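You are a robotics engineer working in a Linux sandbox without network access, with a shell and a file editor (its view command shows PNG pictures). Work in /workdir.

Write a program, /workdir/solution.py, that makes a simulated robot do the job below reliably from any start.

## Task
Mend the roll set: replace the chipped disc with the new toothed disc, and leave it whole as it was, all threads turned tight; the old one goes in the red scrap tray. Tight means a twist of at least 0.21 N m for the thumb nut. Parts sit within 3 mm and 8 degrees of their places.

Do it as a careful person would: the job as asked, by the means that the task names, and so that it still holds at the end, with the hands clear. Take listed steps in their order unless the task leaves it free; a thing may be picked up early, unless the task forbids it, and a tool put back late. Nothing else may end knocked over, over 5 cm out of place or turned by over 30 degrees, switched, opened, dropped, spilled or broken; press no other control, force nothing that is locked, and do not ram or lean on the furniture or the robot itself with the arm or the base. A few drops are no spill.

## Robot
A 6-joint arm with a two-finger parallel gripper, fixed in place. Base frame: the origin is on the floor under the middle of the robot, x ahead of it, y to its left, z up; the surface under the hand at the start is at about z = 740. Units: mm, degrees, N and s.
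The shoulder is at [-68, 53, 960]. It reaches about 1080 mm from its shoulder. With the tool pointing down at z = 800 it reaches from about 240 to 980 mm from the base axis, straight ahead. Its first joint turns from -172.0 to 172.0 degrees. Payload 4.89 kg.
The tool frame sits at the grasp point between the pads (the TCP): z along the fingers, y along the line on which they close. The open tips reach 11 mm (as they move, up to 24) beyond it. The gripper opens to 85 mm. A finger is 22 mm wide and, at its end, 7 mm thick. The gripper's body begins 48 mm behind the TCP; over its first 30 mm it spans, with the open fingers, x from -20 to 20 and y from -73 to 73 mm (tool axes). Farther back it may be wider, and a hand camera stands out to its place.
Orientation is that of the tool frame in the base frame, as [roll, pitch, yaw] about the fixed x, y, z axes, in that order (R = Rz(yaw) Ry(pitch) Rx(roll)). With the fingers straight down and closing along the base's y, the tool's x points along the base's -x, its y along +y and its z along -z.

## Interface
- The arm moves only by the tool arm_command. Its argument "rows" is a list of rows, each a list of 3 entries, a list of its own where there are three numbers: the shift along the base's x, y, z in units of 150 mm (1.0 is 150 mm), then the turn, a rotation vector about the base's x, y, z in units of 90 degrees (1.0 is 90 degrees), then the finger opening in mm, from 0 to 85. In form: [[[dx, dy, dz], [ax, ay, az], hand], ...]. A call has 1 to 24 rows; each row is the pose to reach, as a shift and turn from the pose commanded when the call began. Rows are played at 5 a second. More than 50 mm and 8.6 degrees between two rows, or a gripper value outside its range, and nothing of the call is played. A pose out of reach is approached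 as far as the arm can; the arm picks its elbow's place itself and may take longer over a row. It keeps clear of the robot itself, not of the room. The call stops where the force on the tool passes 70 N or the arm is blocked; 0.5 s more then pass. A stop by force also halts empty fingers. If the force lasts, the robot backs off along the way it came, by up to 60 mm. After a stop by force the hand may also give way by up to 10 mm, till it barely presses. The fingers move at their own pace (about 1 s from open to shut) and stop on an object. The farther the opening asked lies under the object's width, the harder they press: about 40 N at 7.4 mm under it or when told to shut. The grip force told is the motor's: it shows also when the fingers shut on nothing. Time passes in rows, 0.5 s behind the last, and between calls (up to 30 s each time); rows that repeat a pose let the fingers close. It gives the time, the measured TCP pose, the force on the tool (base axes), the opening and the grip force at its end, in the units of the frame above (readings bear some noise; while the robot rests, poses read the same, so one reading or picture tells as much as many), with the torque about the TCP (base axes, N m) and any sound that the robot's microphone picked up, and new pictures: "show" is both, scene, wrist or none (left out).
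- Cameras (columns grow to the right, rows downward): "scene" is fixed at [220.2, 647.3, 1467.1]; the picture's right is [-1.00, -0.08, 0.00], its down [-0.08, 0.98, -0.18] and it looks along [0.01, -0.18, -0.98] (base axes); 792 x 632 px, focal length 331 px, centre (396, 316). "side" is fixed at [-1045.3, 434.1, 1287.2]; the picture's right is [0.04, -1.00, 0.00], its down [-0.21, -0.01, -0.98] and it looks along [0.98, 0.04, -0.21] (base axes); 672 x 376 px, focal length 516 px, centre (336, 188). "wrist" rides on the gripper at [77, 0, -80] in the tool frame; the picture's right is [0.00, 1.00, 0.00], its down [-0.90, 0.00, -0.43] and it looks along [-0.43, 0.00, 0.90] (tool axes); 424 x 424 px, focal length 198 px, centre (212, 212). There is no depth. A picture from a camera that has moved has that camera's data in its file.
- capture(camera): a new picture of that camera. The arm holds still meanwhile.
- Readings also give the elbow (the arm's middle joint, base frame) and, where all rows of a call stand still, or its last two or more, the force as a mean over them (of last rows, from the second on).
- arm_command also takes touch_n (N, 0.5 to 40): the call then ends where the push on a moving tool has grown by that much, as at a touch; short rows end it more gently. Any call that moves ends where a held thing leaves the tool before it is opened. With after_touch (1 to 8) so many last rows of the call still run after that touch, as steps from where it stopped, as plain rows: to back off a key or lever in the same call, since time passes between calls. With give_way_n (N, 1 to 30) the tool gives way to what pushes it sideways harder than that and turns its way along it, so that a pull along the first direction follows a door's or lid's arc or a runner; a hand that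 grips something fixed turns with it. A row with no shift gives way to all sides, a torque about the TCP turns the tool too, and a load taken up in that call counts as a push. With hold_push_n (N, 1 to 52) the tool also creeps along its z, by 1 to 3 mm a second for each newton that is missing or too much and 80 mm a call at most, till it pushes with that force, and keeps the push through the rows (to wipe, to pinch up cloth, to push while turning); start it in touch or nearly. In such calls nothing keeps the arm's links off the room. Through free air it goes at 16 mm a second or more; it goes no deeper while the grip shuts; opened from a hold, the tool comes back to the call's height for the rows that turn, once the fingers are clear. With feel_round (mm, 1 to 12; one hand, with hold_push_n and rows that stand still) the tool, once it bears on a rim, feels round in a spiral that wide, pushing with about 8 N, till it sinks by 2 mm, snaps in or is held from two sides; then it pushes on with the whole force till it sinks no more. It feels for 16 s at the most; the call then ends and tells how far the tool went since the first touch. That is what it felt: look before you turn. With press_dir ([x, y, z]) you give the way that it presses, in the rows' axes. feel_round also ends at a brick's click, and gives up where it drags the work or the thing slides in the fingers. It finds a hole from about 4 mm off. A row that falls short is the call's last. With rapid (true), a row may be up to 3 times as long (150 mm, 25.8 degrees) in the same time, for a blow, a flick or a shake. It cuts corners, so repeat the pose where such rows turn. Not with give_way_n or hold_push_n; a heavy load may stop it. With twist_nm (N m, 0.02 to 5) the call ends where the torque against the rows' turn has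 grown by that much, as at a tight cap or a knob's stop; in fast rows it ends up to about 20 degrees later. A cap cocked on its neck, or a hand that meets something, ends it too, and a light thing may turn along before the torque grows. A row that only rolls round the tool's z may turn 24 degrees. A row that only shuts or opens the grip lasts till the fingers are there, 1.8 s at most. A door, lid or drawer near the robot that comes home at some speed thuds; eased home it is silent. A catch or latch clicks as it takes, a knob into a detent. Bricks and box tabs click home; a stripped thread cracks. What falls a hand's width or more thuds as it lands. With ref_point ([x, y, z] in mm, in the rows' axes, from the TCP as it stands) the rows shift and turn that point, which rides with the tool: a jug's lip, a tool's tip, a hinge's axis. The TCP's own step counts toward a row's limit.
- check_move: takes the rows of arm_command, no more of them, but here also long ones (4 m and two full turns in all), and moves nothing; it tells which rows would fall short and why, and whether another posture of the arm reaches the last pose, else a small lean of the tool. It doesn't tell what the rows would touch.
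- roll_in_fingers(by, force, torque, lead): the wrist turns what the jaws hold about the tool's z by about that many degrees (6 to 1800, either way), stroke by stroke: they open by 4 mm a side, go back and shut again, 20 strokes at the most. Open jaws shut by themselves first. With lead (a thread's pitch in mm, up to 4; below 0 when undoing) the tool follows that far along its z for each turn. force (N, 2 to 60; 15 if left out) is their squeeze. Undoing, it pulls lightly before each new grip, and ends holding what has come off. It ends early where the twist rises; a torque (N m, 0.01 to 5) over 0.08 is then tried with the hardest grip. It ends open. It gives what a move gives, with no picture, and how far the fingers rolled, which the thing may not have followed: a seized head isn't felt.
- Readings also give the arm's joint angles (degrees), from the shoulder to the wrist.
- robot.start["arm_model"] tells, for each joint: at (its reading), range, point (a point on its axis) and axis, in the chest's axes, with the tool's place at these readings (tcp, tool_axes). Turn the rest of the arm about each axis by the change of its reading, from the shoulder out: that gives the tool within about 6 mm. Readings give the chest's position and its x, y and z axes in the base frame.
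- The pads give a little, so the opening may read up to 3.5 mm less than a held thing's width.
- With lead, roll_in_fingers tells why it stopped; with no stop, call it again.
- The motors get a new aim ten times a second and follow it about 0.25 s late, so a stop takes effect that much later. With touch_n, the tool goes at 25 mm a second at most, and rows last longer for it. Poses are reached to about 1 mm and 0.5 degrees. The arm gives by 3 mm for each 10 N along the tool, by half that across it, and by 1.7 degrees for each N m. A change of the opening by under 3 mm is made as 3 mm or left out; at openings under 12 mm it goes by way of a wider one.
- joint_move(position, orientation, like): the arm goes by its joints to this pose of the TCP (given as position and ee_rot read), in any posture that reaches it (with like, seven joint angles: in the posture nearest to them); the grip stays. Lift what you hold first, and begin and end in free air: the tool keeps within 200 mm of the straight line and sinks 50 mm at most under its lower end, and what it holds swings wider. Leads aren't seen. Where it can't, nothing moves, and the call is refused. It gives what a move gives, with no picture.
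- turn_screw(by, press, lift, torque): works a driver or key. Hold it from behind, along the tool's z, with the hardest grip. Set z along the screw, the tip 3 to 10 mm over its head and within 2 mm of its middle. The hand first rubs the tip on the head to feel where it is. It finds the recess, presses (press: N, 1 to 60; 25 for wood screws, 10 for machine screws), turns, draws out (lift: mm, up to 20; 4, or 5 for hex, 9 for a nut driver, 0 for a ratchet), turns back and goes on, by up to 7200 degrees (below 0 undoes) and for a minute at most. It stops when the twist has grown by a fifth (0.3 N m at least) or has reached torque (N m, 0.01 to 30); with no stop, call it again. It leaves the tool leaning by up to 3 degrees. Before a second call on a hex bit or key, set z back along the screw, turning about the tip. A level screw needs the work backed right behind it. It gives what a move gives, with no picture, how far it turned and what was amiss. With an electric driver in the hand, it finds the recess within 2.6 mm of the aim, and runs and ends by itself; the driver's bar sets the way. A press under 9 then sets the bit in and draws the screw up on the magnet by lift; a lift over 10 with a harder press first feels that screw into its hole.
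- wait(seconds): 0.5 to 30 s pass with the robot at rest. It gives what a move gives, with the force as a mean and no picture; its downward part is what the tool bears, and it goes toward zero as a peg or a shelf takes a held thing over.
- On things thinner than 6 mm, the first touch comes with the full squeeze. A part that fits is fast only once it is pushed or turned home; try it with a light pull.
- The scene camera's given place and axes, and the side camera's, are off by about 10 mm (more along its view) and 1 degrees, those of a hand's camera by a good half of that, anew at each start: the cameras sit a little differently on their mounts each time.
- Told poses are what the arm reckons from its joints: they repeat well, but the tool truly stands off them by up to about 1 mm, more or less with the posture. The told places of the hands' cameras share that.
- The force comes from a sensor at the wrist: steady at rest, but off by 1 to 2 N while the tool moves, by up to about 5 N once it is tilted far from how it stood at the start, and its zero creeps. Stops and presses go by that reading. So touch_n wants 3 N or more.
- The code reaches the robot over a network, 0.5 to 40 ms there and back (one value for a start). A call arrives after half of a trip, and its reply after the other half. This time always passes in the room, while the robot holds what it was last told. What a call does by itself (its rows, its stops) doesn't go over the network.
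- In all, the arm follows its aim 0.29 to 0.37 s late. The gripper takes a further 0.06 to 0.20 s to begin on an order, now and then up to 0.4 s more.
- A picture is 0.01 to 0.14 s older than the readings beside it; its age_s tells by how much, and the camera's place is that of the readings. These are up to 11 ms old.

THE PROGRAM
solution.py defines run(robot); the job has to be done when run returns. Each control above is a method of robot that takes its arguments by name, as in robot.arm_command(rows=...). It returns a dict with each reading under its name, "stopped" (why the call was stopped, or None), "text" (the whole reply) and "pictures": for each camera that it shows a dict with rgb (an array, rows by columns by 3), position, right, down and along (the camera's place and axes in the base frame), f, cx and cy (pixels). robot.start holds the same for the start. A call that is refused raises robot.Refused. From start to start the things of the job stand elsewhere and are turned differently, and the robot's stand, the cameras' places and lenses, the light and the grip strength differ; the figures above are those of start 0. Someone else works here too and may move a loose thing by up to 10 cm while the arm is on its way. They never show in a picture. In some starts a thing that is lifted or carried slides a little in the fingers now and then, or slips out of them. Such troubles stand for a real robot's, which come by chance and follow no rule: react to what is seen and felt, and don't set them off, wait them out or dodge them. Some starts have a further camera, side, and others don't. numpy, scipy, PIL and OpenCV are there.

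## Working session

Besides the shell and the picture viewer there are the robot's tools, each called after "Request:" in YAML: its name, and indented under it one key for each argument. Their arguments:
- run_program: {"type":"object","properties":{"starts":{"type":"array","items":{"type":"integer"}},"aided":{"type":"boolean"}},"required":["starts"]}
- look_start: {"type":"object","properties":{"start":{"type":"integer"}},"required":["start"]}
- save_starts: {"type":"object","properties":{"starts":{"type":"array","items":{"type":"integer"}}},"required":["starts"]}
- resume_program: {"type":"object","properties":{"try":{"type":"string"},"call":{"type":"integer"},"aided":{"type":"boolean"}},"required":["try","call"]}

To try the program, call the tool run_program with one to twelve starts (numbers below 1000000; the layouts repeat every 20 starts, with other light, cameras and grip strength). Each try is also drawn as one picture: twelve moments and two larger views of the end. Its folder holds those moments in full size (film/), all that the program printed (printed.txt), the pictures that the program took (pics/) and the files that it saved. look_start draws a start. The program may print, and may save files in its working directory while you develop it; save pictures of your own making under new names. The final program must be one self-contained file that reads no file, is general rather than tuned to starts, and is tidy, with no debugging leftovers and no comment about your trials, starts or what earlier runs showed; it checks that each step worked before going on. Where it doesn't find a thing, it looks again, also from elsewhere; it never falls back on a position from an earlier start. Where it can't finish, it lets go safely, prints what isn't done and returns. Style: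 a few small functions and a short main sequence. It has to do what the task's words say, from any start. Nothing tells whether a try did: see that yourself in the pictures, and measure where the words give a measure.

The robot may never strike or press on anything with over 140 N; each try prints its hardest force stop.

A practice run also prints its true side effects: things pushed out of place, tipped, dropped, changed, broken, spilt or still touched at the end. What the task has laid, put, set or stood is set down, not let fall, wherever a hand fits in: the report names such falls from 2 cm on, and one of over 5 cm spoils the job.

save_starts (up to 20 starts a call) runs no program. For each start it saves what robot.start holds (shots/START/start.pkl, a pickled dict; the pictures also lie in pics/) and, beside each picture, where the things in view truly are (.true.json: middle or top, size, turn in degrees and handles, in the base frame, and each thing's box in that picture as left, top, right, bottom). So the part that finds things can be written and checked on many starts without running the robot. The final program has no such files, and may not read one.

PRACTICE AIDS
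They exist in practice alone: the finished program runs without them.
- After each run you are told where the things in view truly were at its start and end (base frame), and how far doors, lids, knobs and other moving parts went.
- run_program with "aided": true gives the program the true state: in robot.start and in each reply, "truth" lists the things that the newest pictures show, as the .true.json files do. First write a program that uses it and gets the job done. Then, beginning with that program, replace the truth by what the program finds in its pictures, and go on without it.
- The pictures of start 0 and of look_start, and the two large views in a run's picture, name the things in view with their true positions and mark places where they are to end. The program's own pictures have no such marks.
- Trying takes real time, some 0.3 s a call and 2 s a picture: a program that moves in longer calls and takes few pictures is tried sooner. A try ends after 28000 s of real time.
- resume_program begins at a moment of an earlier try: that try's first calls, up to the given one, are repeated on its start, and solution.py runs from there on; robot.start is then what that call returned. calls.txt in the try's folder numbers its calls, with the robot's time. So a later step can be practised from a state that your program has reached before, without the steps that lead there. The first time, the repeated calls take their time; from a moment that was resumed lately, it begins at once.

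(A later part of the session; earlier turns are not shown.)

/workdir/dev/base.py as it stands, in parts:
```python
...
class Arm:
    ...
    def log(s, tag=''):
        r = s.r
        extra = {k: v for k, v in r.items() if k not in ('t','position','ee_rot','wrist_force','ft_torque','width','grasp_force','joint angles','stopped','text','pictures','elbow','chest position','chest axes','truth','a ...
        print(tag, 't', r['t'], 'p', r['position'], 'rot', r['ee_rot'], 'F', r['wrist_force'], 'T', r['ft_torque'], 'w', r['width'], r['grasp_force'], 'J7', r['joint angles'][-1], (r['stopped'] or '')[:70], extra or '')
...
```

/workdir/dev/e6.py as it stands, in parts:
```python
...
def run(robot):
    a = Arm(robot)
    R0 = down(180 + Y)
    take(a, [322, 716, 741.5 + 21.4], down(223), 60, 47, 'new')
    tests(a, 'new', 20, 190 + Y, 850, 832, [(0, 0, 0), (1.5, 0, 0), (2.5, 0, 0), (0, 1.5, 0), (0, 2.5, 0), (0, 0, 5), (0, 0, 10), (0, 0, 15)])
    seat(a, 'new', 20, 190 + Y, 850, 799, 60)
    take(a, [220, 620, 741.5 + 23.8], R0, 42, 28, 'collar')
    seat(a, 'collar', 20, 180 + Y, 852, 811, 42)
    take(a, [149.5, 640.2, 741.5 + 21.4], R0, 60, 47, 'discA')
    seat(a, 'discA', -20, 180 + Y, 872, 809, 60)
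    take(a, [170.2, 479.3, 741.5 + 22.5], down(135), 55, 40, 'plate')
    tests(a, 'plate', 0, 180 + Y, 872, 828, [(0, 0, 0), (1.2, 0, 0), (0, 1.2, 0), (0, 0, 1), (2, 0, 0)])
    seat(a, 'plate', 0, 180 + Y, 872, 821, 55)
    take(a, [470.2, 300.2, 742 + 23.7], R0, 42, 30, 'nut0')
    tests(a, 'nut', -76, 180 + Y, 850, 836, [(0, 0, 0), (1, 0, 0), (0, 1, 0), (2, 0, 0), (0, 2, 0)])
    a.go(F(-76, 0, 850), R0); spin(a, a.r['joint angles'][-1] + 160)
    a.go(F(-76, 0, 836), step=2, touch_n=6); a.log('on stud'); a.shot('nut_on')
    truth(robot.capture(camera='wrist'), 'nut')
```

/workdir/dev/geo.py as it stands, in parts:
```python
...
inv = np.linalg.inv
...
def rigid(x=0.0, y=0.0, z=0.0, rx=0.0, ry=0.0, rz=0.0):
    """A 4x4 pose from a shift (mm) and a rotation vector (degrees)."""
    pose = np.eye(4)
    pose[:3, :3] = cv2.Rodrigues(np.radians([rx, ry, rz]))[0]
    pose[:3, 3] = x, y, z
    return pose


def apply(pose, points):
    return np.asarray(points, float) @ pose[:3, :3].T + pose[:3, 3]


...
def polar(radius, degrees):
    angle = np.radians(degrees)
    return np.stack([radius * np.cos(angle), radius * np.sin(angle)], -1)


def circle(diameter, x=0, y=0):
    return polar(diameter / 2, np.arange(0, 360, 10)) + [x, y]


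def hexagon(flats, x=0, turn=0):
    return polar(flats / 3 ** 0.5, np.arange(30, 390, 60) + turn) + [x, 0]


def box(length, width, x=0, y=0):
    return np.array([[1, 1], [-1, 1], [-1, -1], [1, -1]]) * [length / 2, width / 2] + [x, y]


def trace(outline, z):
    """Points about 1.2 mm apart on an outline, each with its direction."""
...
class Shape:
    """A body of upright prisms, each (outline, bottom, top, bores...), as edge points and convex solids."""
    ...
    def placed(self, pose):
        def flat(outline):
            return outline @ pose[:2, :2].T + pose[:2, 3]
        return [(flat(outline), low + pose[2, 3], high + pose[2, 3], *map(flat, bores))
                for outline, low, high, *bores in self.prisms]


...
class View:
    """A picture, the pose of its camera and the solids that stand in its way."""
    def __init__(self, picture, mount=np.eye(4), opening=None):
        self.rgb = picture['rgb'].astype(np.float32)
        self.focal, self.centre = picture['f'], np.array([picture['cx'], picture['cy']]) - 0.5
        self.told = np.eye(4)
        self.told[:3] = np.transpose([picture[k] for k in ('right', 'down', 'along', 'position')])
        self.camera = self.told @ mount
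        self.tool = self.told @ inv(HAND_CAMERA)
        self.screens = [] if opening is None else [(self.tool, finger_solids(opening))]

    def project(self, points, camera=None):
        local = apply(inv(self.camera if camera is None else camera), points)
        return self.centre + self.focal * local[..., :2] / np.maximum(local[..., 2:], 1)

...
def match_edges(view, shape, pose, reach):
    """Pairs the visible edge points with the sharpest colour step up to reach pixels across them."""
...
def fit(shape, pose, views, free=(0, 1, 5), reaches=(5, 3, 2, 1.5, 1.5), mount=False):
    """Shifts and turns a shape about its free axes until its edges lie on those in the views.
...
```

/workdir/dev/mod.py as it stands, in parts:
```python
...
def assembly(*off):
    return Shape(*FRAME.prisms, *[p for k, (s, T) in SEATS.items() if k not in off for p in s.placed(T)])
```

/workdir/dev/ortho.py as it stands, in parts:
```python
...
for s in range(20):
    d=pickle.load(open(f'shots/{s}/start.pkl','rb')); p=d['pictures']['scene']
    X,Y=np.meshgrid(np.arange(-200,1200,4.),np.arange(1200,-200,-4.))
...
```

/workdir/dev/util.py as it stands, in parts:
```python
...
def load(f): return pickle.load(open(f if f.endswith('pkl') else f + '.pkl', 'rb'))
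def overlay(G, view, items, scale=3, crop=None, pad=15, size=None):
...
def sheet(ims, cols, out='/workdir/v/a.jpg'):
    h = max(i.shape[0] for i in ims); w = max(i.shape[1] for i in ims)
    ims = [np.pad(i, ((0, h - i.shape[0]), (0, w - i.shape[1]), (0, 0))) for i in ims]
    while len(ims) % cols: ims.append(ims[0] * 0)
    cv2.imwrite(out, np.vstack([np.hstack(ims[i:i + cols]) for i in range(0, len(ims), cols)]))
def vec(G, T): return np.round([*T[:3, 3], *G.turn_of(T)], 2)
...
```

View /workdir/v/a.jpg

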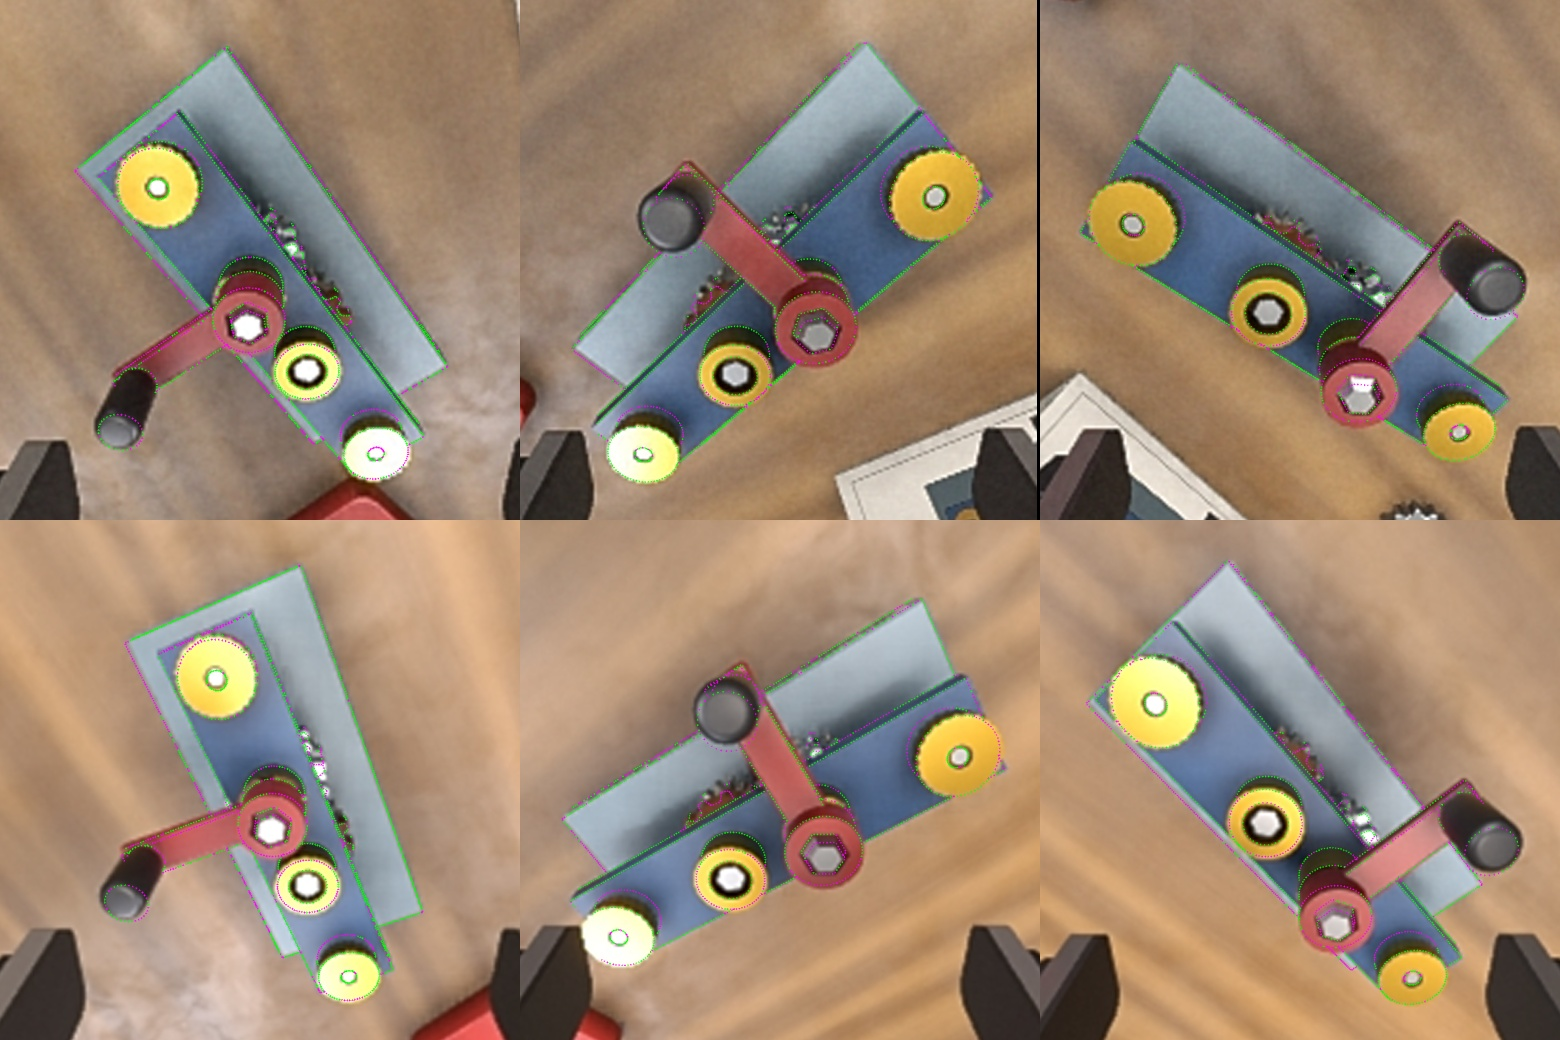

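```bash
cd /workdir/dev && cat e2.py | head -30; cat > t2.py <<'E'
from util import *; import geo as G; from mod import *
R='/workdir/runs/'
A=assembly(); T=rigid(357.4,520.2,740,rz=13.8)
vs=[View(load(R+'003_start2/'+k)['pictures']['wrist'],opening=85) for k in 'abcdefghi']
for v in vs: print(vec(G,v.tool), np.round(v.tool[:3,2],2))
for free in ((0,1,5),(0,1,3,4,5),range(6)):
    for v in vs: v.camera=v.told.copy()
    T2,q=fit(A,T,vs,free=free,reaches=(10,8,6,4,3,2,1.5,1.5,1.5),mount=True)
    M=inv(vs[0].told)@vs[0].camera
    print(vec(G,T2),round(q,2),vec(G,M))
np.save('m2.npy',np.array([M,T2]))
for v in vs:
    T3,q2=fit(A,T2,[v],free=(0,1,2,5),reaches=(2,1.5,1.5)); print('      ',vec(G,inv(T2)@T3),round(q2,2))
sheet([overlay(G,v,[(A,T2)],scale=4,size=520) for v in vs],3)
E
python3 t2.py
```

```text
def run(robot):
    a = Arm(robot)
    c = np.array([357, 520, 800.]); y = 14
    a.go([357, 520, 1023]); a.log()
    a.look(c, 260, 180+y, 0, 'a')
    a.look(c+[0,0,10], 270, 180+y, 45, 'b')
    a.look(c, 300, 180+y+90, 0, 'c')
    a.look(c+[0,0,10], 230, 180+y+90, 45, 'd')
    a.look(c, 300, 180+y+90, 0)
    a.look(c+[0,0,30], 200, 180+y+45, 25, 'e')
    a.look(c+[-20,-20,30], 170, 180+y, 25, 'f')
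    a.look(c+[-20,-20,50], 135, 180+y, -25, 'g')
    a.look(c, 300, 180+y, 0)
    a.look([322,716,750], 300, 180+45, 0)
    a.look([322,716,750], 140, 180+45, -25, 'h')
    a.look([322,716,750], 125, 180+45, 0, 'i')
    a.look([322,716,750], 300, 180+45, 0)
    for w in (70,55,48,40,30,20,0):
        a.go(grip=w, hold=3); a.log(); a.shot(f'w{w}')
    a.go(grip=85, hold=3)
    # tip depth as a function of opening
    for w in (85,60,48,40,28,0):
        a.go([250,600,775], grip=w, hold=2)
        a.go([250,600,745], step=2, touch_n=3); a.log(f'touch {w}')
        a.r = robot.wait(seconds=0.5); a.log()
        a.go([250,600,775]); a.log()
[ 323.67  511.15  954.62   21.98 -178.61    0.24] [-0. -0. -1.]
[217.72 484.9  898.75 -16.41 133.95   7.  ] [ 0.69  0.17 -0.7 ]
[ 369.24  468.97  990.65  141.85 -110.76    0.19] [ 0. -0. -1.]
[ 382.58  416.78  884.72 -114.26   89.52   47.47] [-0.17  0.69 -0.71]
[330.33 476.19 917.85 -77.42 136.79  17.04] [ 0.22  0.36 -0.91]
[310.44 492.88 898.5  -18.98 153.72   4.3 ] [ 0.41  0.1  -0.9 ]
[ 371.02  507.14  880.34   18.99 -153.96    4.38] [-0.41 -0.1  -0.91]
[ 346.79  740.09  784.5    59.92 -144.51   13.21] [-0.3  -0.3  -0.91]
[338.31 732.14 782.64 -68.94 166.07   0.01] [ 0.  0. -1.]
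[358.   519.19 740.     0.     0.    13.61] 0.55 [ 5.3  -0.36 -2.15  0.27 -0.07  0.38]
[358.42 518.98 739.99  -0.27  -0.33  13.81] 0.55 [ 5.27 -0.57 -2.15  0.21 -0.06  0.1 ]
[358.44 518.95 740.39  -0.31  -0.3   13.79] 0.55 [ 5.35 -0.06 -2.39  0.26 -0.09  0.12]
       [ 1.04 -0.19 -2.18  0.   -0.    0.15] 0.66
       [-0.12  0.13 -0.02 -0.    0.   -0.1 ] 0.6
       [ 0.19  0.29 -0.51  0.    0.    0.05] 0.59
       [-0.21 -0.29  0.1  -0.   -0.    0.24] 0.55
       [-0.05 -0.36  0.51  0.    0.   -0.12] 0.49
       [ 0.04  0.05 -0.19 -0.   -0.   -0.02] 0.56
       [-0.24 -0.04 -0.73 -0.   -0.    0.03] 0.57
       [  0.09 -11.14  -9.74   0.    -0.     0.63] 0.47
       [ 0.  0.  0.  0. -0. -0.] 0.0
```

View /workdir/v/a.jpg

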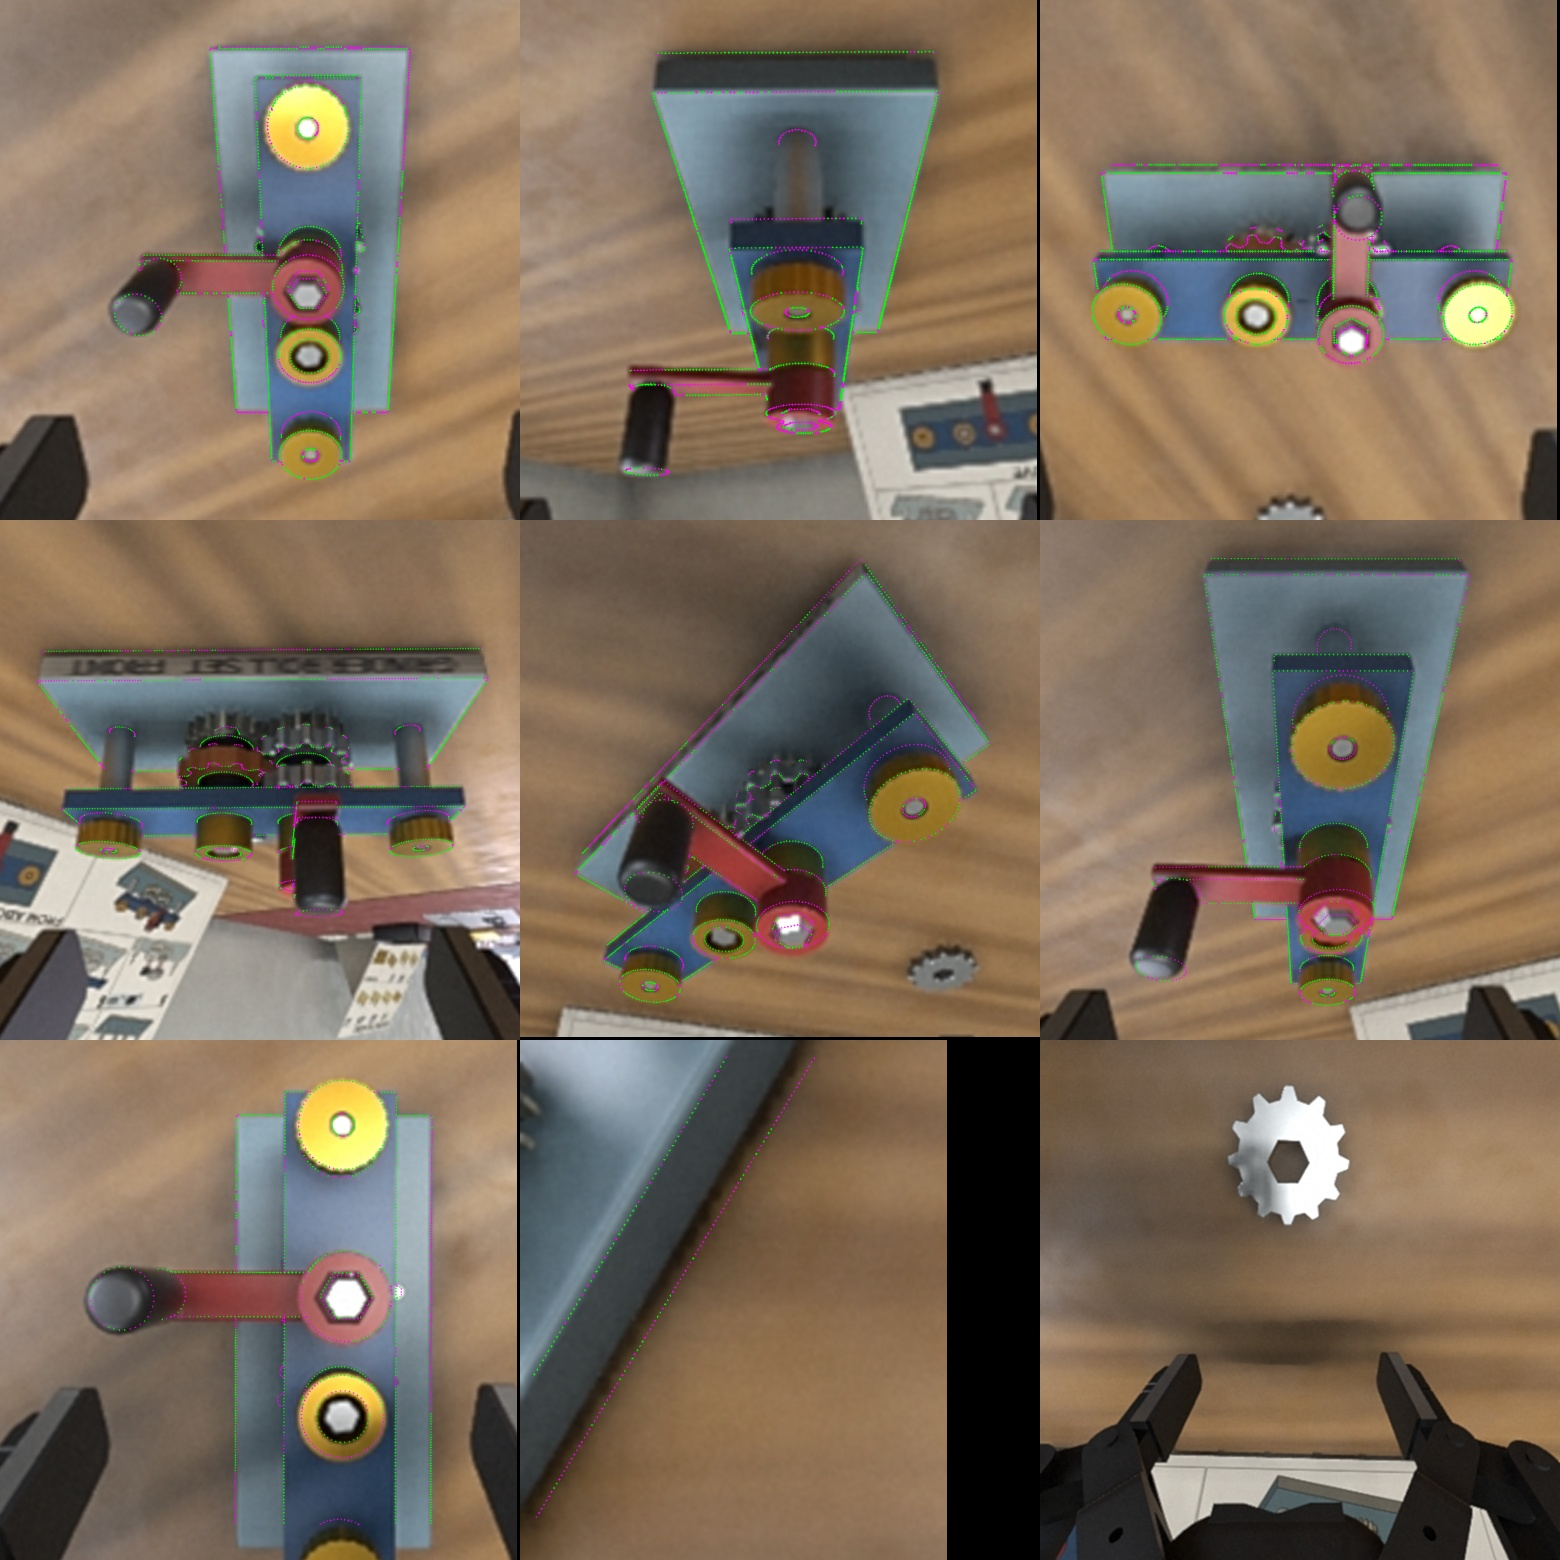

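```bash
cd /workdir/dev && cat > dims.py <<'E'
from util import *; import geo as G; from geo import *
def groups(shape,names):
    lab=[]
    for n,(outline,low,high,*bores) in zip(names,shape.prisms):
        for tag,o,z in [('lo',outline,low),('hi',outline,high)]+[('bore',b,high) for b in bores]:
            t=trace(o,z)
            lab+=[f'{n}.{tag}'+(('x' if abs(r[4])>.7 else 'y') if len(o)==4 else '') for r in t]
    return np.array(lab)
def dims(sets,prior=1.0,show=30):
    """sets: (shape,names,pose,view,free)"""
    keys={}; blocks=[]
    for shape,names,pose,view,free in sets:
        lab=groups(shape,names); idx={tuple(p):i for i,p in enumerate(shape.points.round(4))}
        pts,found,across,w=match_edges(view,shape,pose,2.0)
        ii=[idx[tuple(p)] for p in pts.round(4)]; t=shape.tangents[ii]; out=np.stack([t[:,1],-t[:,0],0*t[:,0]],1)
        f=lambda P,T=pose:((view.project(apply(T,P))-found)*across).sum(1)
        r=f(pts); Jd=(f(pts+.01*out)-r)/.01; Jz=(f(pts+[0,0,.01])-r)/.01
        Jp=np.stack([(f(pts,pose@rigid(*np.eye(6)[k]*.01))-r)/.01 for k in free],1)
        blocks.append((lab[ii],r,Jd,Jz,Jp,w))
        for l in lab[ii]: keys.setdefault(l,len(keys))
    K=len(keys); x=np.zeros(2*K); ps=[np.zeros(b[4].shape[1]) for b in blocks]
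    for it in range(12):
        H=np.eye(2*K)*prior; g=np.zeros(2*K); st=[]; cnt=np.zeros(K); tot=np.zeros(K)
        for (lab,r,Jd,Jz,Jp,w),p in zip(blocks,ps):
            k=np.array([keys[l] for l in lab]); J=np.zeros((len(r),2*K)); J[np.arange(len(r)),k]=Jd; J[np.arange(len(r)),K+k]=Jz
            e=r+J@x+Jp@p; W=w/(1+(e/.45)**2); np.add.at(cnt,k,w*(abs(e)<.7)); np.add.at(tot,k,1)
            A=np.linalg.inv(Jp.T*W@Jp+.01*np.eye(len(p))); B=J.T*W@Jp
            H+=J.T*W@J-B@A@B.T; g+=J.T@(W*r)-B@A@(Jp.T@(W*r)); st.append((A,Jp.T@(W*r),B))
        x=-np.linalg.solve(H,g); ps=[-A@(b+B.T@x) for A,b,B in st]
    sd=np.sqrt(np.diag(np.linalg.inv(H)))
    print('; '.join(f'{l} d{x[k]:+.2f} z{x[K+k]:+.2f} ({cnt[k]/tot[k]:.2f} of {tot[k]:.0f})' for l,k in sorted(keys.items()) if tot[k]>show))
E
cat > t3.py <<'E'
from dims import *; from mod import *
R='/workdir/runs/'
N=dict(discA0=['disc0'],collarA=['col0'],collarB0=['col0'],old=['old'],collar=['col'],discA=['disc'],plate=['plate','boss','boss'],nut0=['nut'],nut1=['nut'],crank=['hub','arm','grip'])
def names(*off): return ['base','shA','shB','post','stud','post','stud']+[n for k in SEATS if k not in off for n in N[k]]
M,T=np.load('m2.npy'); A=assembly(); sets=[]
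for k in 'abcdefg':
    v=View(load(R+'003_start2/'+k)['pictures']['wrist'],M,85); T2,q=fit(A,T,[v],free=range(6),reaches=(2,1.5,1.5)); sets.append((A,names(),T2,v,range(6)))
for run,c,y,ks in [('002_start0',(584,381),-14,'abcdefghij')]+[(f'009_start{s}',None,0,['c0','c1','c2','c3']) for s in (21,23,29,33,34,36,37,39)]:
    ds=[load(R+run+'/'+k) for k in ks]
    if c is None: fr=[t for t in ds[1]['truth'] if t['name']=='roll frame'][0]; c=fr['centre'][:2]; y=fr['yaw']
    vs=[View(d['pictures']['wrist'],opening=85) for d in ds if 'wrist' in d['pictures']]
    T1,q=fit(A,rigid(*c,740,rz=y),vs,reaches=(10,8,6,4,3,2,1.5,1.5,1.5),mount=True)
    if run[2]=='2': np.save('m0.npy',np.array([inv(vs[0].told)@vs[0].camera,T1]))
    for v in vs:
        T2,q=fit(A,T1,[v],free=range(6),reaches=(2,1.5,1.5))
        if q>.4: sets.append((A,names(),T2,v,range(6)))
for k,off in (('open1',4),('open2',4),('open3',7),('open4',7),('open5',7)):
    off=['crank','nut0','nut1','plate','discA','collar','old'][:off]; B=assembly(*off)
    v=View(load(R+'006_start2/'+k)['pictures']['wrist'],M,85); T2,q=fit(B,T,[v],free=range(6),reaches=(2,1.5,1.5)); print(k,q,vec(G,inv(T)@T2)); sets.append((B,names(*off),T2,v,range(6)))
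print(len(sets)); dims(sets,prior=3)
E
python3 t3.py
```

```text
open1 0.5959200859069824 [ 0.54 -0.   -2.31  0.24 -0.2   0.16]
open2 0.5659620761871338 [-0.14  0.84 -1.12  0.14  0.36  0.45]
open3 0.658722996711731 [ 0.42  0.07 -2.35  0.51 -0.15  0.24]
open4 0.5697342157363892 [-0.11  0.84 -1.4   0.05  0.11  0.36]
open5 0.5230623483657837 [-0.21  0.39 -0.07  0.18 -0.02  0.3 ]
53
arm.hix d+0.53 z-1.27 (0.70 of 3371); arm.hiy d+0.40 z-0.12 (0.43 of 296); arm.lox d+0.67 z-0.40 (0.70 of 2113); arm.loy d+0.46 z+0.27 (0.67 of 227); base.hix d-0.86 z-0.51 (0.80 of 4961); base.hiy d-0.47 z-1.84 (0.76 of 13431); base.lox d-1.32 z+0.33 (0.85 of 837); base.loy d-0.64 z-0.44 (0.66 of 5697); boss.bore d-0.25 z+0.09 (0.98 of 1681); boss.hi d+0.71 z+0.19 (0.81 of 4748); boss.lo d+0.26 z-0.02 (0.75 of 3113); col.bore d+0.31 z-0.10 (0.10 of 50); col.hi d+0.01 z-0.24 (0.66 of 109); col.lo d-0.25 z+0.36 (0.78 of 103); col0.bore d-0.08 z-0.31 (0.28 of 141); col0.hi d-0.06 z-0.93 (0.72 of 341); col0.lo d-0.39 z+0.24 (0.88 of 277); disc.bore d+0.51 z+0.10 (0.90 of 52); disc.hi d+0.31 z+0.01 (0.60 of 1320); disc.lo d+0.24 z+0.00 (0.45 of 334); disc0.hi d+0.31 z-0.10 (0.60 of 1505); disc0.lo d+0.24 z+0.03 (0.39 of 497); grip.hi d-0.08 z-1.14 (0.44 of 1728); grip.lo d+0.34 z+1.12 (0.58 of 956); hub.bore d+0.16 z+1.09 (0.47 of 1379); hub.hi d+0.04 z+2.03 (0.56 of 3398); hub.lo d+0.23 z-0.57 (0.55 of 1383); nut.bore d-0.73 z-0.44 (0.71 of 3384); nut.hi d+0.11 z+0.06 (0.90 of 6745); nut.lo d-0.61 z+3.04 (0.61 of 3463); old.hi d+0.18 z-0.33 (0.28 of 1814); old.lo d+0.20 z+0.34 (0.36 of 439); plate.hix d+0.06 z-0.22 (0.62 of 1699); plate.hiy d-0.01 z-0.23 (0.75 of 12337); plate.lox d+0.14 z+0.75 (0.79 of 490); plate.loy d-0.08 z+0.45 (0.61 of 5644); post.hi d+1.31 z-0.17 (0.43 of 320); post.lo d+1.23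 z-0.30 (0.57 of 491); shA.hi d-1.08 z+0.38 (0.56 of 1879); shB.hi d-1.05 z-0.52 (0.35 of 180); shB.lo d+0.03 z+0.04 (0.26 of 38); stud.hi d+0.16 z-0.25 (0.48 of 360); stud.lo d+0.41 z-0.25 (0.46 of 225)
```

```bash
cd /workdir/dev && cat > mod.py <<'E'
from geo import *
TEETH = np.vstack([polar(np.array([20.2, 24.2, 24.2, 20.2]), a + np.array([-9, -4, 4, 9])) for a in range(0, 360, 30)])
DISC = Shape((TEETH, 0, 10, hexagon(14)))
COLLAR = Shape((circle(28), 0, 10, hexagon(14)))
NUT = Shape((circle(29.8), 3, 14, circle(6.4)))
PLATE = Shape((box(184, 40), 0.3, 9.8, circle(8, -76), circle(8, 76)), *[(circle(28, u), 10, 26, circle(16.5, u)) for u in (-20, 20)])
CRANK = Shape((circle(27), 0, 18, hexagon(14)), (box(15, 56, 0, -38.3), 0, 5), (circle(16, 0, -58), 6, 37))
FRAME = Shape((box(198.6, 89), 0, 14.8), (hexagon(10, -20), 16, 104), (hexagon(10, 20, 10), 16, 82),
              *[(circle(d, u), lo, hi) for u in (-76, 76) for d, lo, hi in ((16, 16, 57), (6.3, 57, 80))])
SEATS = dict(discA0=(DISC, rigid(-20, 0, 26)), collarA=(COLLAR, rigid(-20, 0, 36)), collarB0=(COLLAR, rigid(20, 0, 26, rz=10)),
    old=(DISC, rigid(20, 0, 36, rz=10)), collar=(COLLAR, rigid(20, 0, 46, rz=10)), discA=(DISC, rigid(-20, 0, 46)),
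    plate=(PLATE, rigid(0, 0, 57)), nut0=(NUT, rigid(-76, 0, 67)), nut1=(NUT, rigid(76, 0, 67)), crank=(CRANK, rigid(-20, 0, 83)))
def assembly(*off):
    return Shape(*FRAME.prisms, *[p for k, (s, T) in SEATS.items() if k not in off for p in s.placed(T)])
E
python3 t2.py | tail -12 | head -10; cat > t4.py <<'E'
from dims import *; from mod import *
R='/workdir/runs/'
M,T=np.load('m2.npy'); ims=[]; S={}
def held(f,shape,w,depth,yaw,names):
    v=View(load(R+f)['pictures']['wrist'],M,w)
    H=rigid(0,0,depth)@rigid(rx=180)@rigid(rz=yaw)
    P,q=fit(shape,v.tool@H,[v],free=(0,1,2,5),reaches=(6,4,3,2,1.5,1.5))
    P2,q2=fit(shape,P,[v],free=range(6),reaches=(2,1.5,1.5))
    print(f,vec(G,inv(H)@inv(v.tool)@P),round(q,2),vec(G,inv(H)@inv(v.tool)@P2),round(q2,2)); ims.append(overlay(G,v,[(shape,P2)],scale=6,size=400,pad=8))
    S.setdefault(names[0],[]).append((shape,names,P2,v,range(6)))
def lying(f,shape,x,y,yaw,names,w=85):
    v=View(load(R+f)['pictures']['wrist'],M,w); H=rigid(x,y,740,rz=yaw)
    P,q=fit(shape,H,[v],free=(0,1,5),reaches=(6,4,3,2,1.5,1.5)); P2,q2=fit(shape,P,[v],free=(0,1,2,5),reaches=(2,1.5,1.5))
    print(f,vec(G,inv(H)@P),round(q,2),vec(G,inv(H)@P2),round(q2,2)); ims.append(overlay(G,v,[(shape,P2)],scale=6,size=400,pad=8))
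    S.setdefault(names[0],[]).append((shape,names,P2,v,(0,1,2,5)))
held('006_start2/discA_held',DISC,47,23,0,['disc']); held('006_start2/old_held',DISC,47,23,0,['disc']); held('007_start2/new_held',DISC,47,23,0,['disc'])
held('006_start2/collar_held',COLLAR,28,25,10,['col']); held('007_start2/nut0_held',NUT,29,25.7,0,['nut']); held('007_start2/nut_after',NUT,29,25.7,0,['nut'])
held('006_start2/plate_held',PLATE,40,24,0,['plate','boss','boss']); held('004_start2/c',CRANK,27,29,90,['hub','arm','grip'])
lying('003_start2/h',DISC,322,716,43,['disc']); lying('003_start2/i',DISC,322,716,43,['disc']); lying('006_start2/p2',DISC,149,640,14,['disc']); lying('006_start2/p2',COLLAR,220,620,24,['col'])
lying('006_start2/p3',PLATE,170,479,-45,['plate','boss','boss']); lying('006_start2/p1',PLATE,170,479,-45,['plate','boss','boss']); lying('004_start2/d',CRANK,413,381,14,['hub','arm','grip'],45)
lying('006_start2/open1',CRANK,413,381,14,['hub','arm','grip'])
sheet(ims,4)
for k,s in S.items(): dims(s,prior=2,show=10)
E
python3 t4.py
```

```text
[358.18 518.97 740.     0.     0.    13.64] 0.63 [ 5.22 -0.51 -1.01  0.29 -0.09  0.38]
[358.28 518.97 739.99  -0.02  -0.08  13.66] 0.63 [ 5.22 -0.66 -1.01  0.25 -0.09  0.34]
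[358.37 518.95 740.28  -0.06  -0.11  13.67] 0.63 [ 5.34 -0.33 -1.2   0.28 -0.12  0.31]
       [ 0.52 -0.11 -1.06 -0.   -0.    0.09] 0.78
       [-0.94  0.22  0.7  -0.   -0.   -0.09] 0.64
       [ 0.09  0.12 -0.31 -0.   -0.    0.12] 0.65
       [-0.53 -1.85  0.64 -0.   -0.    0.22] 0.58
       [ 0.07  0.02  0.21 -0.   -0.   -0.13] 0.54
       [-0.21  0.09  0.3   0.   -0.    0.  ] 0.65
       [-0.25 -0.13 -0.22  0.   -0.    0.01] 0.79
006_start2/discA_held [0.12 0.45 0.97 0.   0.   0.26] 0.78 [ 0.33  0.38  1.18 -0.28 -0.26  0.33] 0.77
006_start2/old_held [-0.43  0.48 -0.11 -0.    0.   -0.01] 0.6 [ 0.42  0.32  0.76 -0.95 -0.83  0.29] 0.62
007_start2/new_held [ 0.57  0.47  0.91  0.   -0.    0.85] 0.78 [ 1.21  0.33  1.59 -0.5  -0.64  0.94] 0.76
006_start2/collar_held [-2.14  0.9  -1.34 -0.   -0.   10.71] 0.68 [-2.82  1.04 -2.01  0.34  1.52 11.32] 0.69
007_start2/nut0_held [-1.48  0.68 -1.49  0.    0.    2.01] 0.52 [-2.87  0.71 -2.74  0.64  2.11  0.55] 0.56
007_start2/nut_after [-1.91  0.48 -2.56 -0.   -0.   -1.09] 0.46 [-2.98  0.71 -3.59  1.51  1.28 -0.98] 0.5
006_start2/plate_held [-1.25  0.38  0.79  0.    0.   -0.07] 0.83 [-1.23  0.42  0.64  0.19 -0.27 -0.1 ] 0.83
004_start2/c [ 0.44 -1.1   1.56  0.   -0.   -0.54] 0.62 [ 0.39 -0.33  0.99  0.95  0.29 -0.58] 0.64
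003_start2/h [-0.69  0.25  0.    0.    0.    0.75] 0.02 [-0.71  0.09 -0.58  0.    0.    1.16] 0.02
003_start2/i [-0.83 -0.08  0.    0.    0.   -1.23] 0.02 [-1.75 -0.1   1.96  0.    0.   -1.45] 0.02
006_start2/p2 [ 0.87 -0.99  0.    0.    0.   -0.25] 0.75 [ 0.98 -1.45  1.94  0.    0.   -0.27] 0.89
006_start2/p2 [ 0.87 -1.15  0.    0.    0.   -4.95] 0.77 [ 0.98 -1.17 -0.25  0.    0.   -5.59] 0.75
006_start2/p3 [1.6  0.66 0.   0.   0.   0.28] 0.87 [1.59 0.44 0.49 0.   0.   0.28] 0.87
006_start2/p1 [ 2.7  -0.39  0.    0.    0.    0.27] 0.72 [ 2.28 -0.2   1.02  0.    0.    0.28] 0.75
004_start2/d [1.74 0.83 0.   0.   0.   0.87] 0.12 [1.72 0.87 0.1  0.   0.   0.88] 0.12
006_start2/open1 [-5.67  1.39  0.    0.    0.   10.9 ] 0.19 [-6.66  3.33  2.2   0.    0.   10.84] 0.19
disc.bore d+0.26 z-0.14 (0.57 of 252); disc.hi d-0.09 z-0.20 (0.55 of 1044); disc.lo d-0.44 z+0.36 (0.50 of 74)
col.bore d+0.39 z-0.09 (0.55 of 84); col.hi d+0.05 z-0.17 (0.84 of 127); col.lo d-0.02 z+0.26 (0.94 of 65)
nut.bore d+0.89 z-0.03 (0.98 of 72); nut.hi d+0.15 z-0.07 (0.84 of 105); nut.lo d-0.18 z+0.11 (0.71 of 55)
boss.bore d+0.05 z+0.33 (0.97 of 202); boss.hi d+0.23 z+0.22 (0.88 of 400); boss.lo d-0.13 z+0.21 (0.69 of 213); plate.bore d+0.16 z+0.21 (0.86 of 180); plate.hix d-0.16 z+0.35 (0.85 of 165); plate.hiy d-0.06 z+0.33 (0.83 of 755); plate.lox d+0.12 z-0.02 (0.89 of 33); plate.loy d-0.94 z-1.64 (0.81 of 306)
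arm.hix d+0.26 z-0.08 (0.34 of 208); arm.hiy d+0.04 z-0.00 (0.25 of 25); arm.lox d+0.25 z+0.35 (0.44 of 121); arm.loy d+0.10 z-0.01 (0.34 of 24); grip.hi d+0.05 z+0.11 (0.30 of 108); grip.lo d+0.46 z-0.08 (0.27 of 55); hub.bore d+0.36 z-0.19 (0.37 of 119); hub.hi d+0.09 z-0.24 (0.35 of 177); hub.lo d-0.48 z+0.15 (0.25 of 73)
```

View /workdir/v/a.jpg

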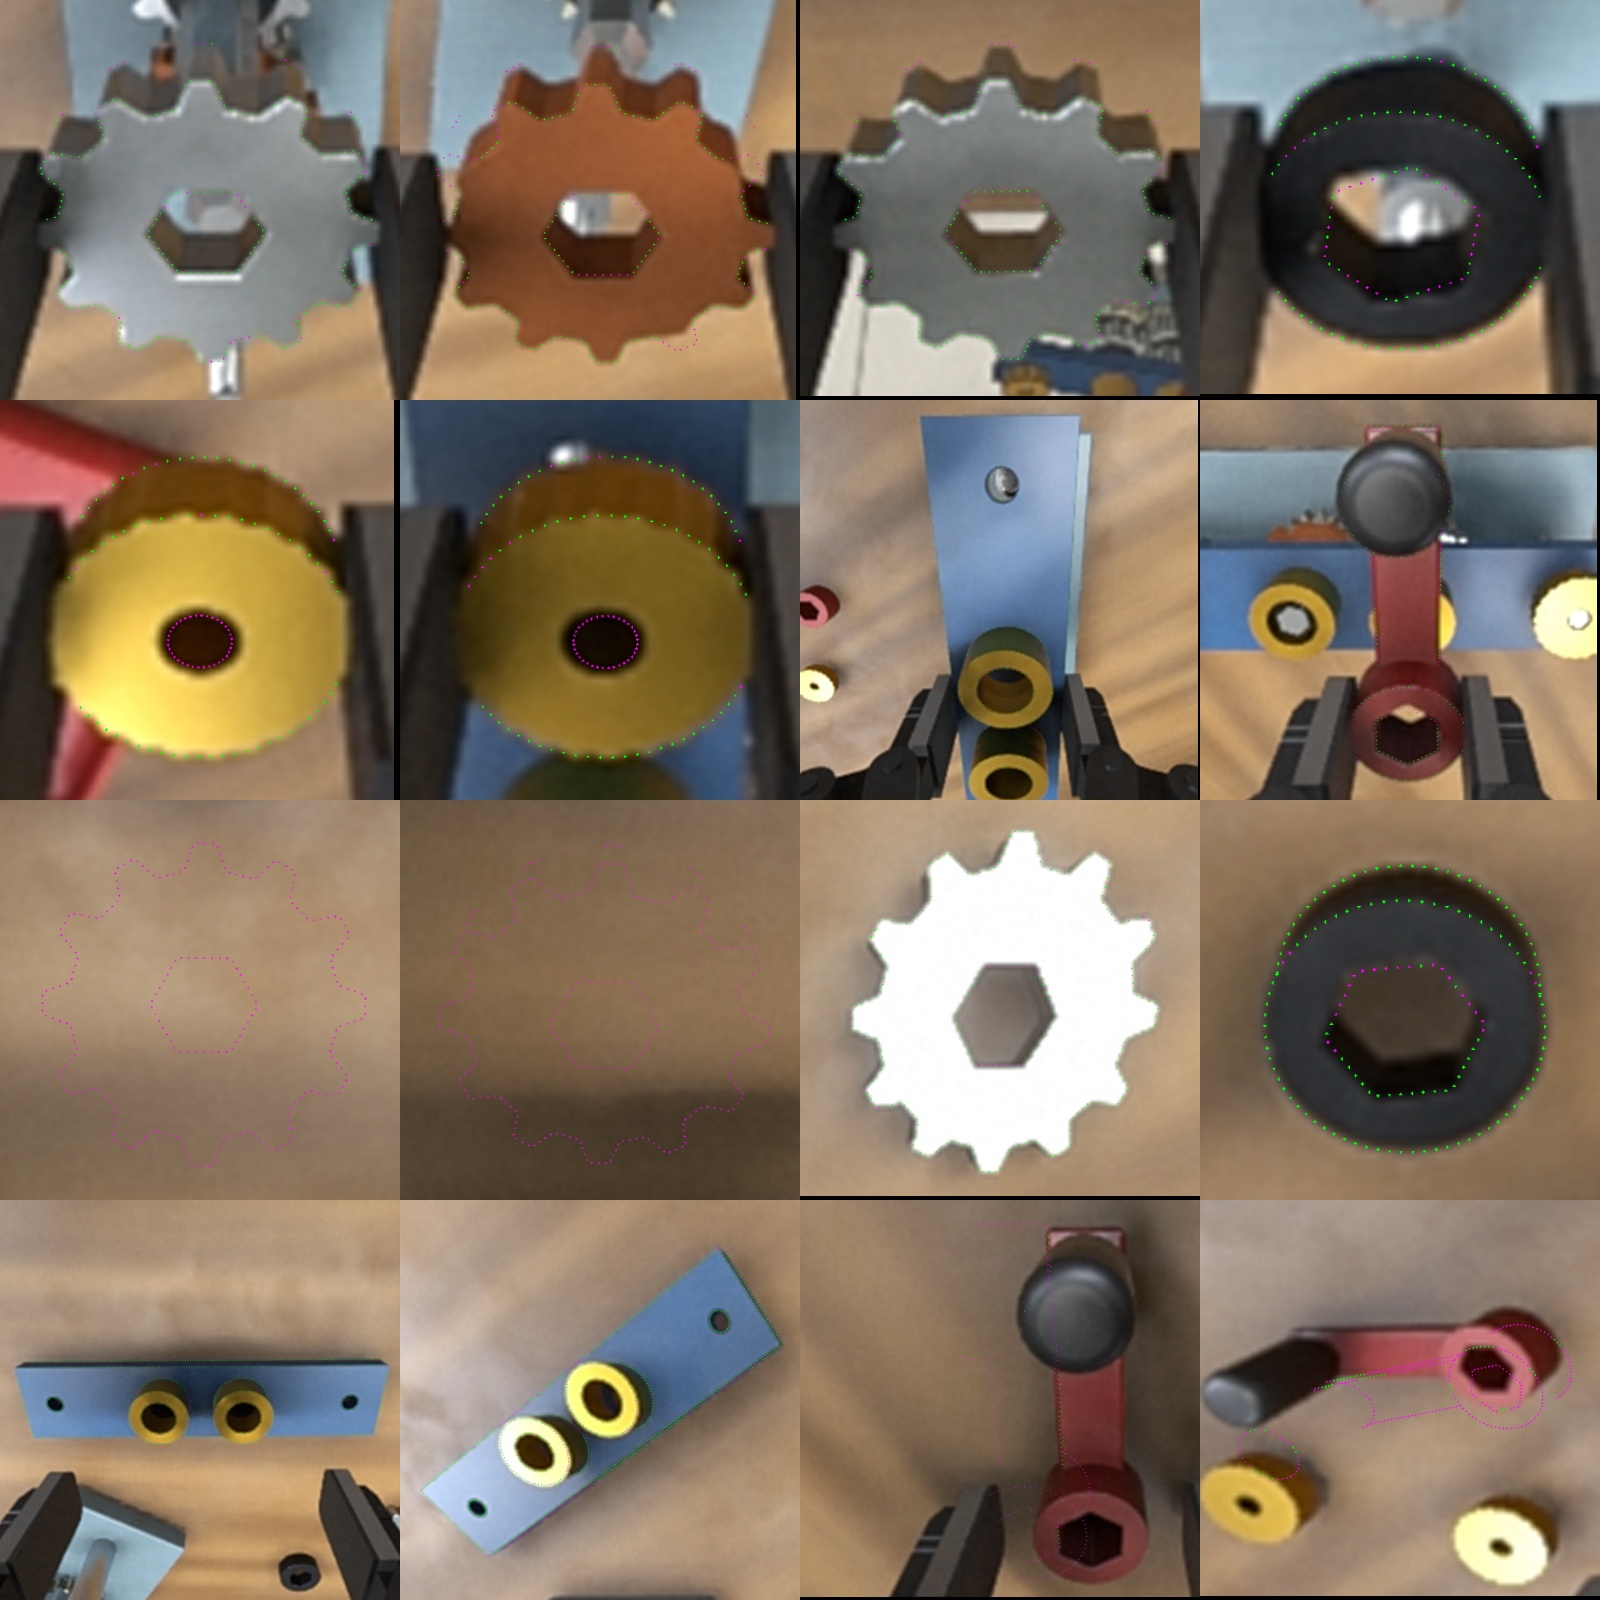

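```bash
cd /workdir && python3 - <<'E'
import sys; sys.path.insert(0,'dev')
from util import *
ims=[]
for s in range(20):
    d=load(f'shots/{s}/start'); p=d['position']
    im=cv2.resize(d['pictures']['wrist']['rgb'][:,:,::-1].copy(),(300,300),interpolation=cv2.INTER_AREA); cv2.putText(im,str(s),(5,20),0,.7,(0,255,255),2); ims.append(im)
    print(s,np.round(p),round(np.degrees(np.arctan2(p[1],p[0]-60))),round(np.hypot(p[0]-60,p[1])),d['ee_rot'],d['joint angles'][0],d['joint angles'][-1],np.round(d['arm_model']['joints'][0]['point']) if 'joints' in d['arm_model'] else '')
sheet(ims,5); print(str(d['arm_model'])[:900])
E
```

```text
0 [ 129.  516. 1023.] 82 521 [-180.0, 0.0, -180.0] 67.5 67.5 
1 [ 511.  254. 1126.] 29 518 [-180.0, 0.0, -180.0] 14.3 14.3 
2 [ 209.  535. 1054.] 74 555 [180.0, 0.0, 180.0] 60.5 60.6 
3 [ 522.  204. 1117.] 24 505 [-180.0, 0.0, 180.0] 8.5 8.5 
4 [ 593.  109. 1039.] 12 544 [179.9, -0.1, 179.9] -2.8 -2.7 
5 [  99.  431. 1031.] 85 433 [-180.0, 0.0, -180.0] 66.8 66.8 
6 [ 108.  607. 1040.] 86 609 [180.0, 0.0, 180.0] 72.8 72.9 
7 [ 263.  419. 1025.] 64 466 [179.9, 0.1, -180.0] 47.4 47.4 
8 [ 528.   92. 1102.] 11 477 [-180.0, 0.0, 180.0] -5.2 -5.2 
9 [ 504.  282. 1117.] 32 526 [180.0, 0.0, -180.0] 17.6 17.6 
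10 [ 432.  387. 1087.] 46 537 [180.0, 0.1, -179.9] 31.7 31.7 
11 [ 616.  132. 1078.] 13 571 [-180.0, 0.1, 180.0] -0.2 -0.3 
12 [  17.  622. 1033.] 94 624 [-180.0, 0.0, 180.0] 81.6 81.5 
13 [ 340.  422. 1088.] 56 506 [-179.9, 0.0, -180.0] 41.1 41.1 
14 [ 549.  111. 1099.] 13 502 [-180.0, 0.0, -180.0] -2.7 -2.7 
15 [ 312.  438. 1019.] 60 506 [180.0, -0.1, -180.0] 44.8 44.8 
16 [ 517. -128. 1053.] -16 475 [180.0, 0.0, 179.9] -32.1 -31.9 
17 [ 549.  112. 1035.] 13 501 [180.0, 0.0, -180.0] -2.6 -2.6 
18 [ 555.  194. 1070.] 21 531 [-180.0, 0.0, 180.0] 6.8 6.8 
19 [ 425.  294. 1127.] 39 469 [-180.0, 0.0, 180.0] 22.3 22.3 
{'at': [22.26, -5.76, 0.0, 97.76, 91.97, 89.99, 22.27], 'range': [[-170.0, 170.0], [-95.0, 112.0], [0.0, 0.0], [2.0, 164.0], [-66.0, 273.0], [-170.0, 170.0], [-175.0, 175.0]], 'point': [[60.0, 0.0, 0.0], [7.7, 127.7, 0.0], [7.7, 127.7, 0.0], [17.9, -9.7, 422.9], [380.4, 138.7, 409.2], [332.3, 256.3, 409.2], [424.8, 294.1, 309.1]], 'axis': [[0.0, 0.0, 1.0], [-0.3788, 0.9255, 0.0], [0.0, 0.0, 0.0], [-0.3788, 0.9255, 0.0], [0.3788, -0.9255, 0.0], [-0.9255, -0.3788, 0.0004], [-0.0005, -0.0001, -1.0]], 'slides': [False, False, False, False, False, False, False], 'tcp': [424.8, 294.1, 167.1], 'tool_axes': [[-1.0, 0.0002, 0.0005], [0.0002, 1.0, -0.0001], [-0.0005, -0.0001, -1.0]]}
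```

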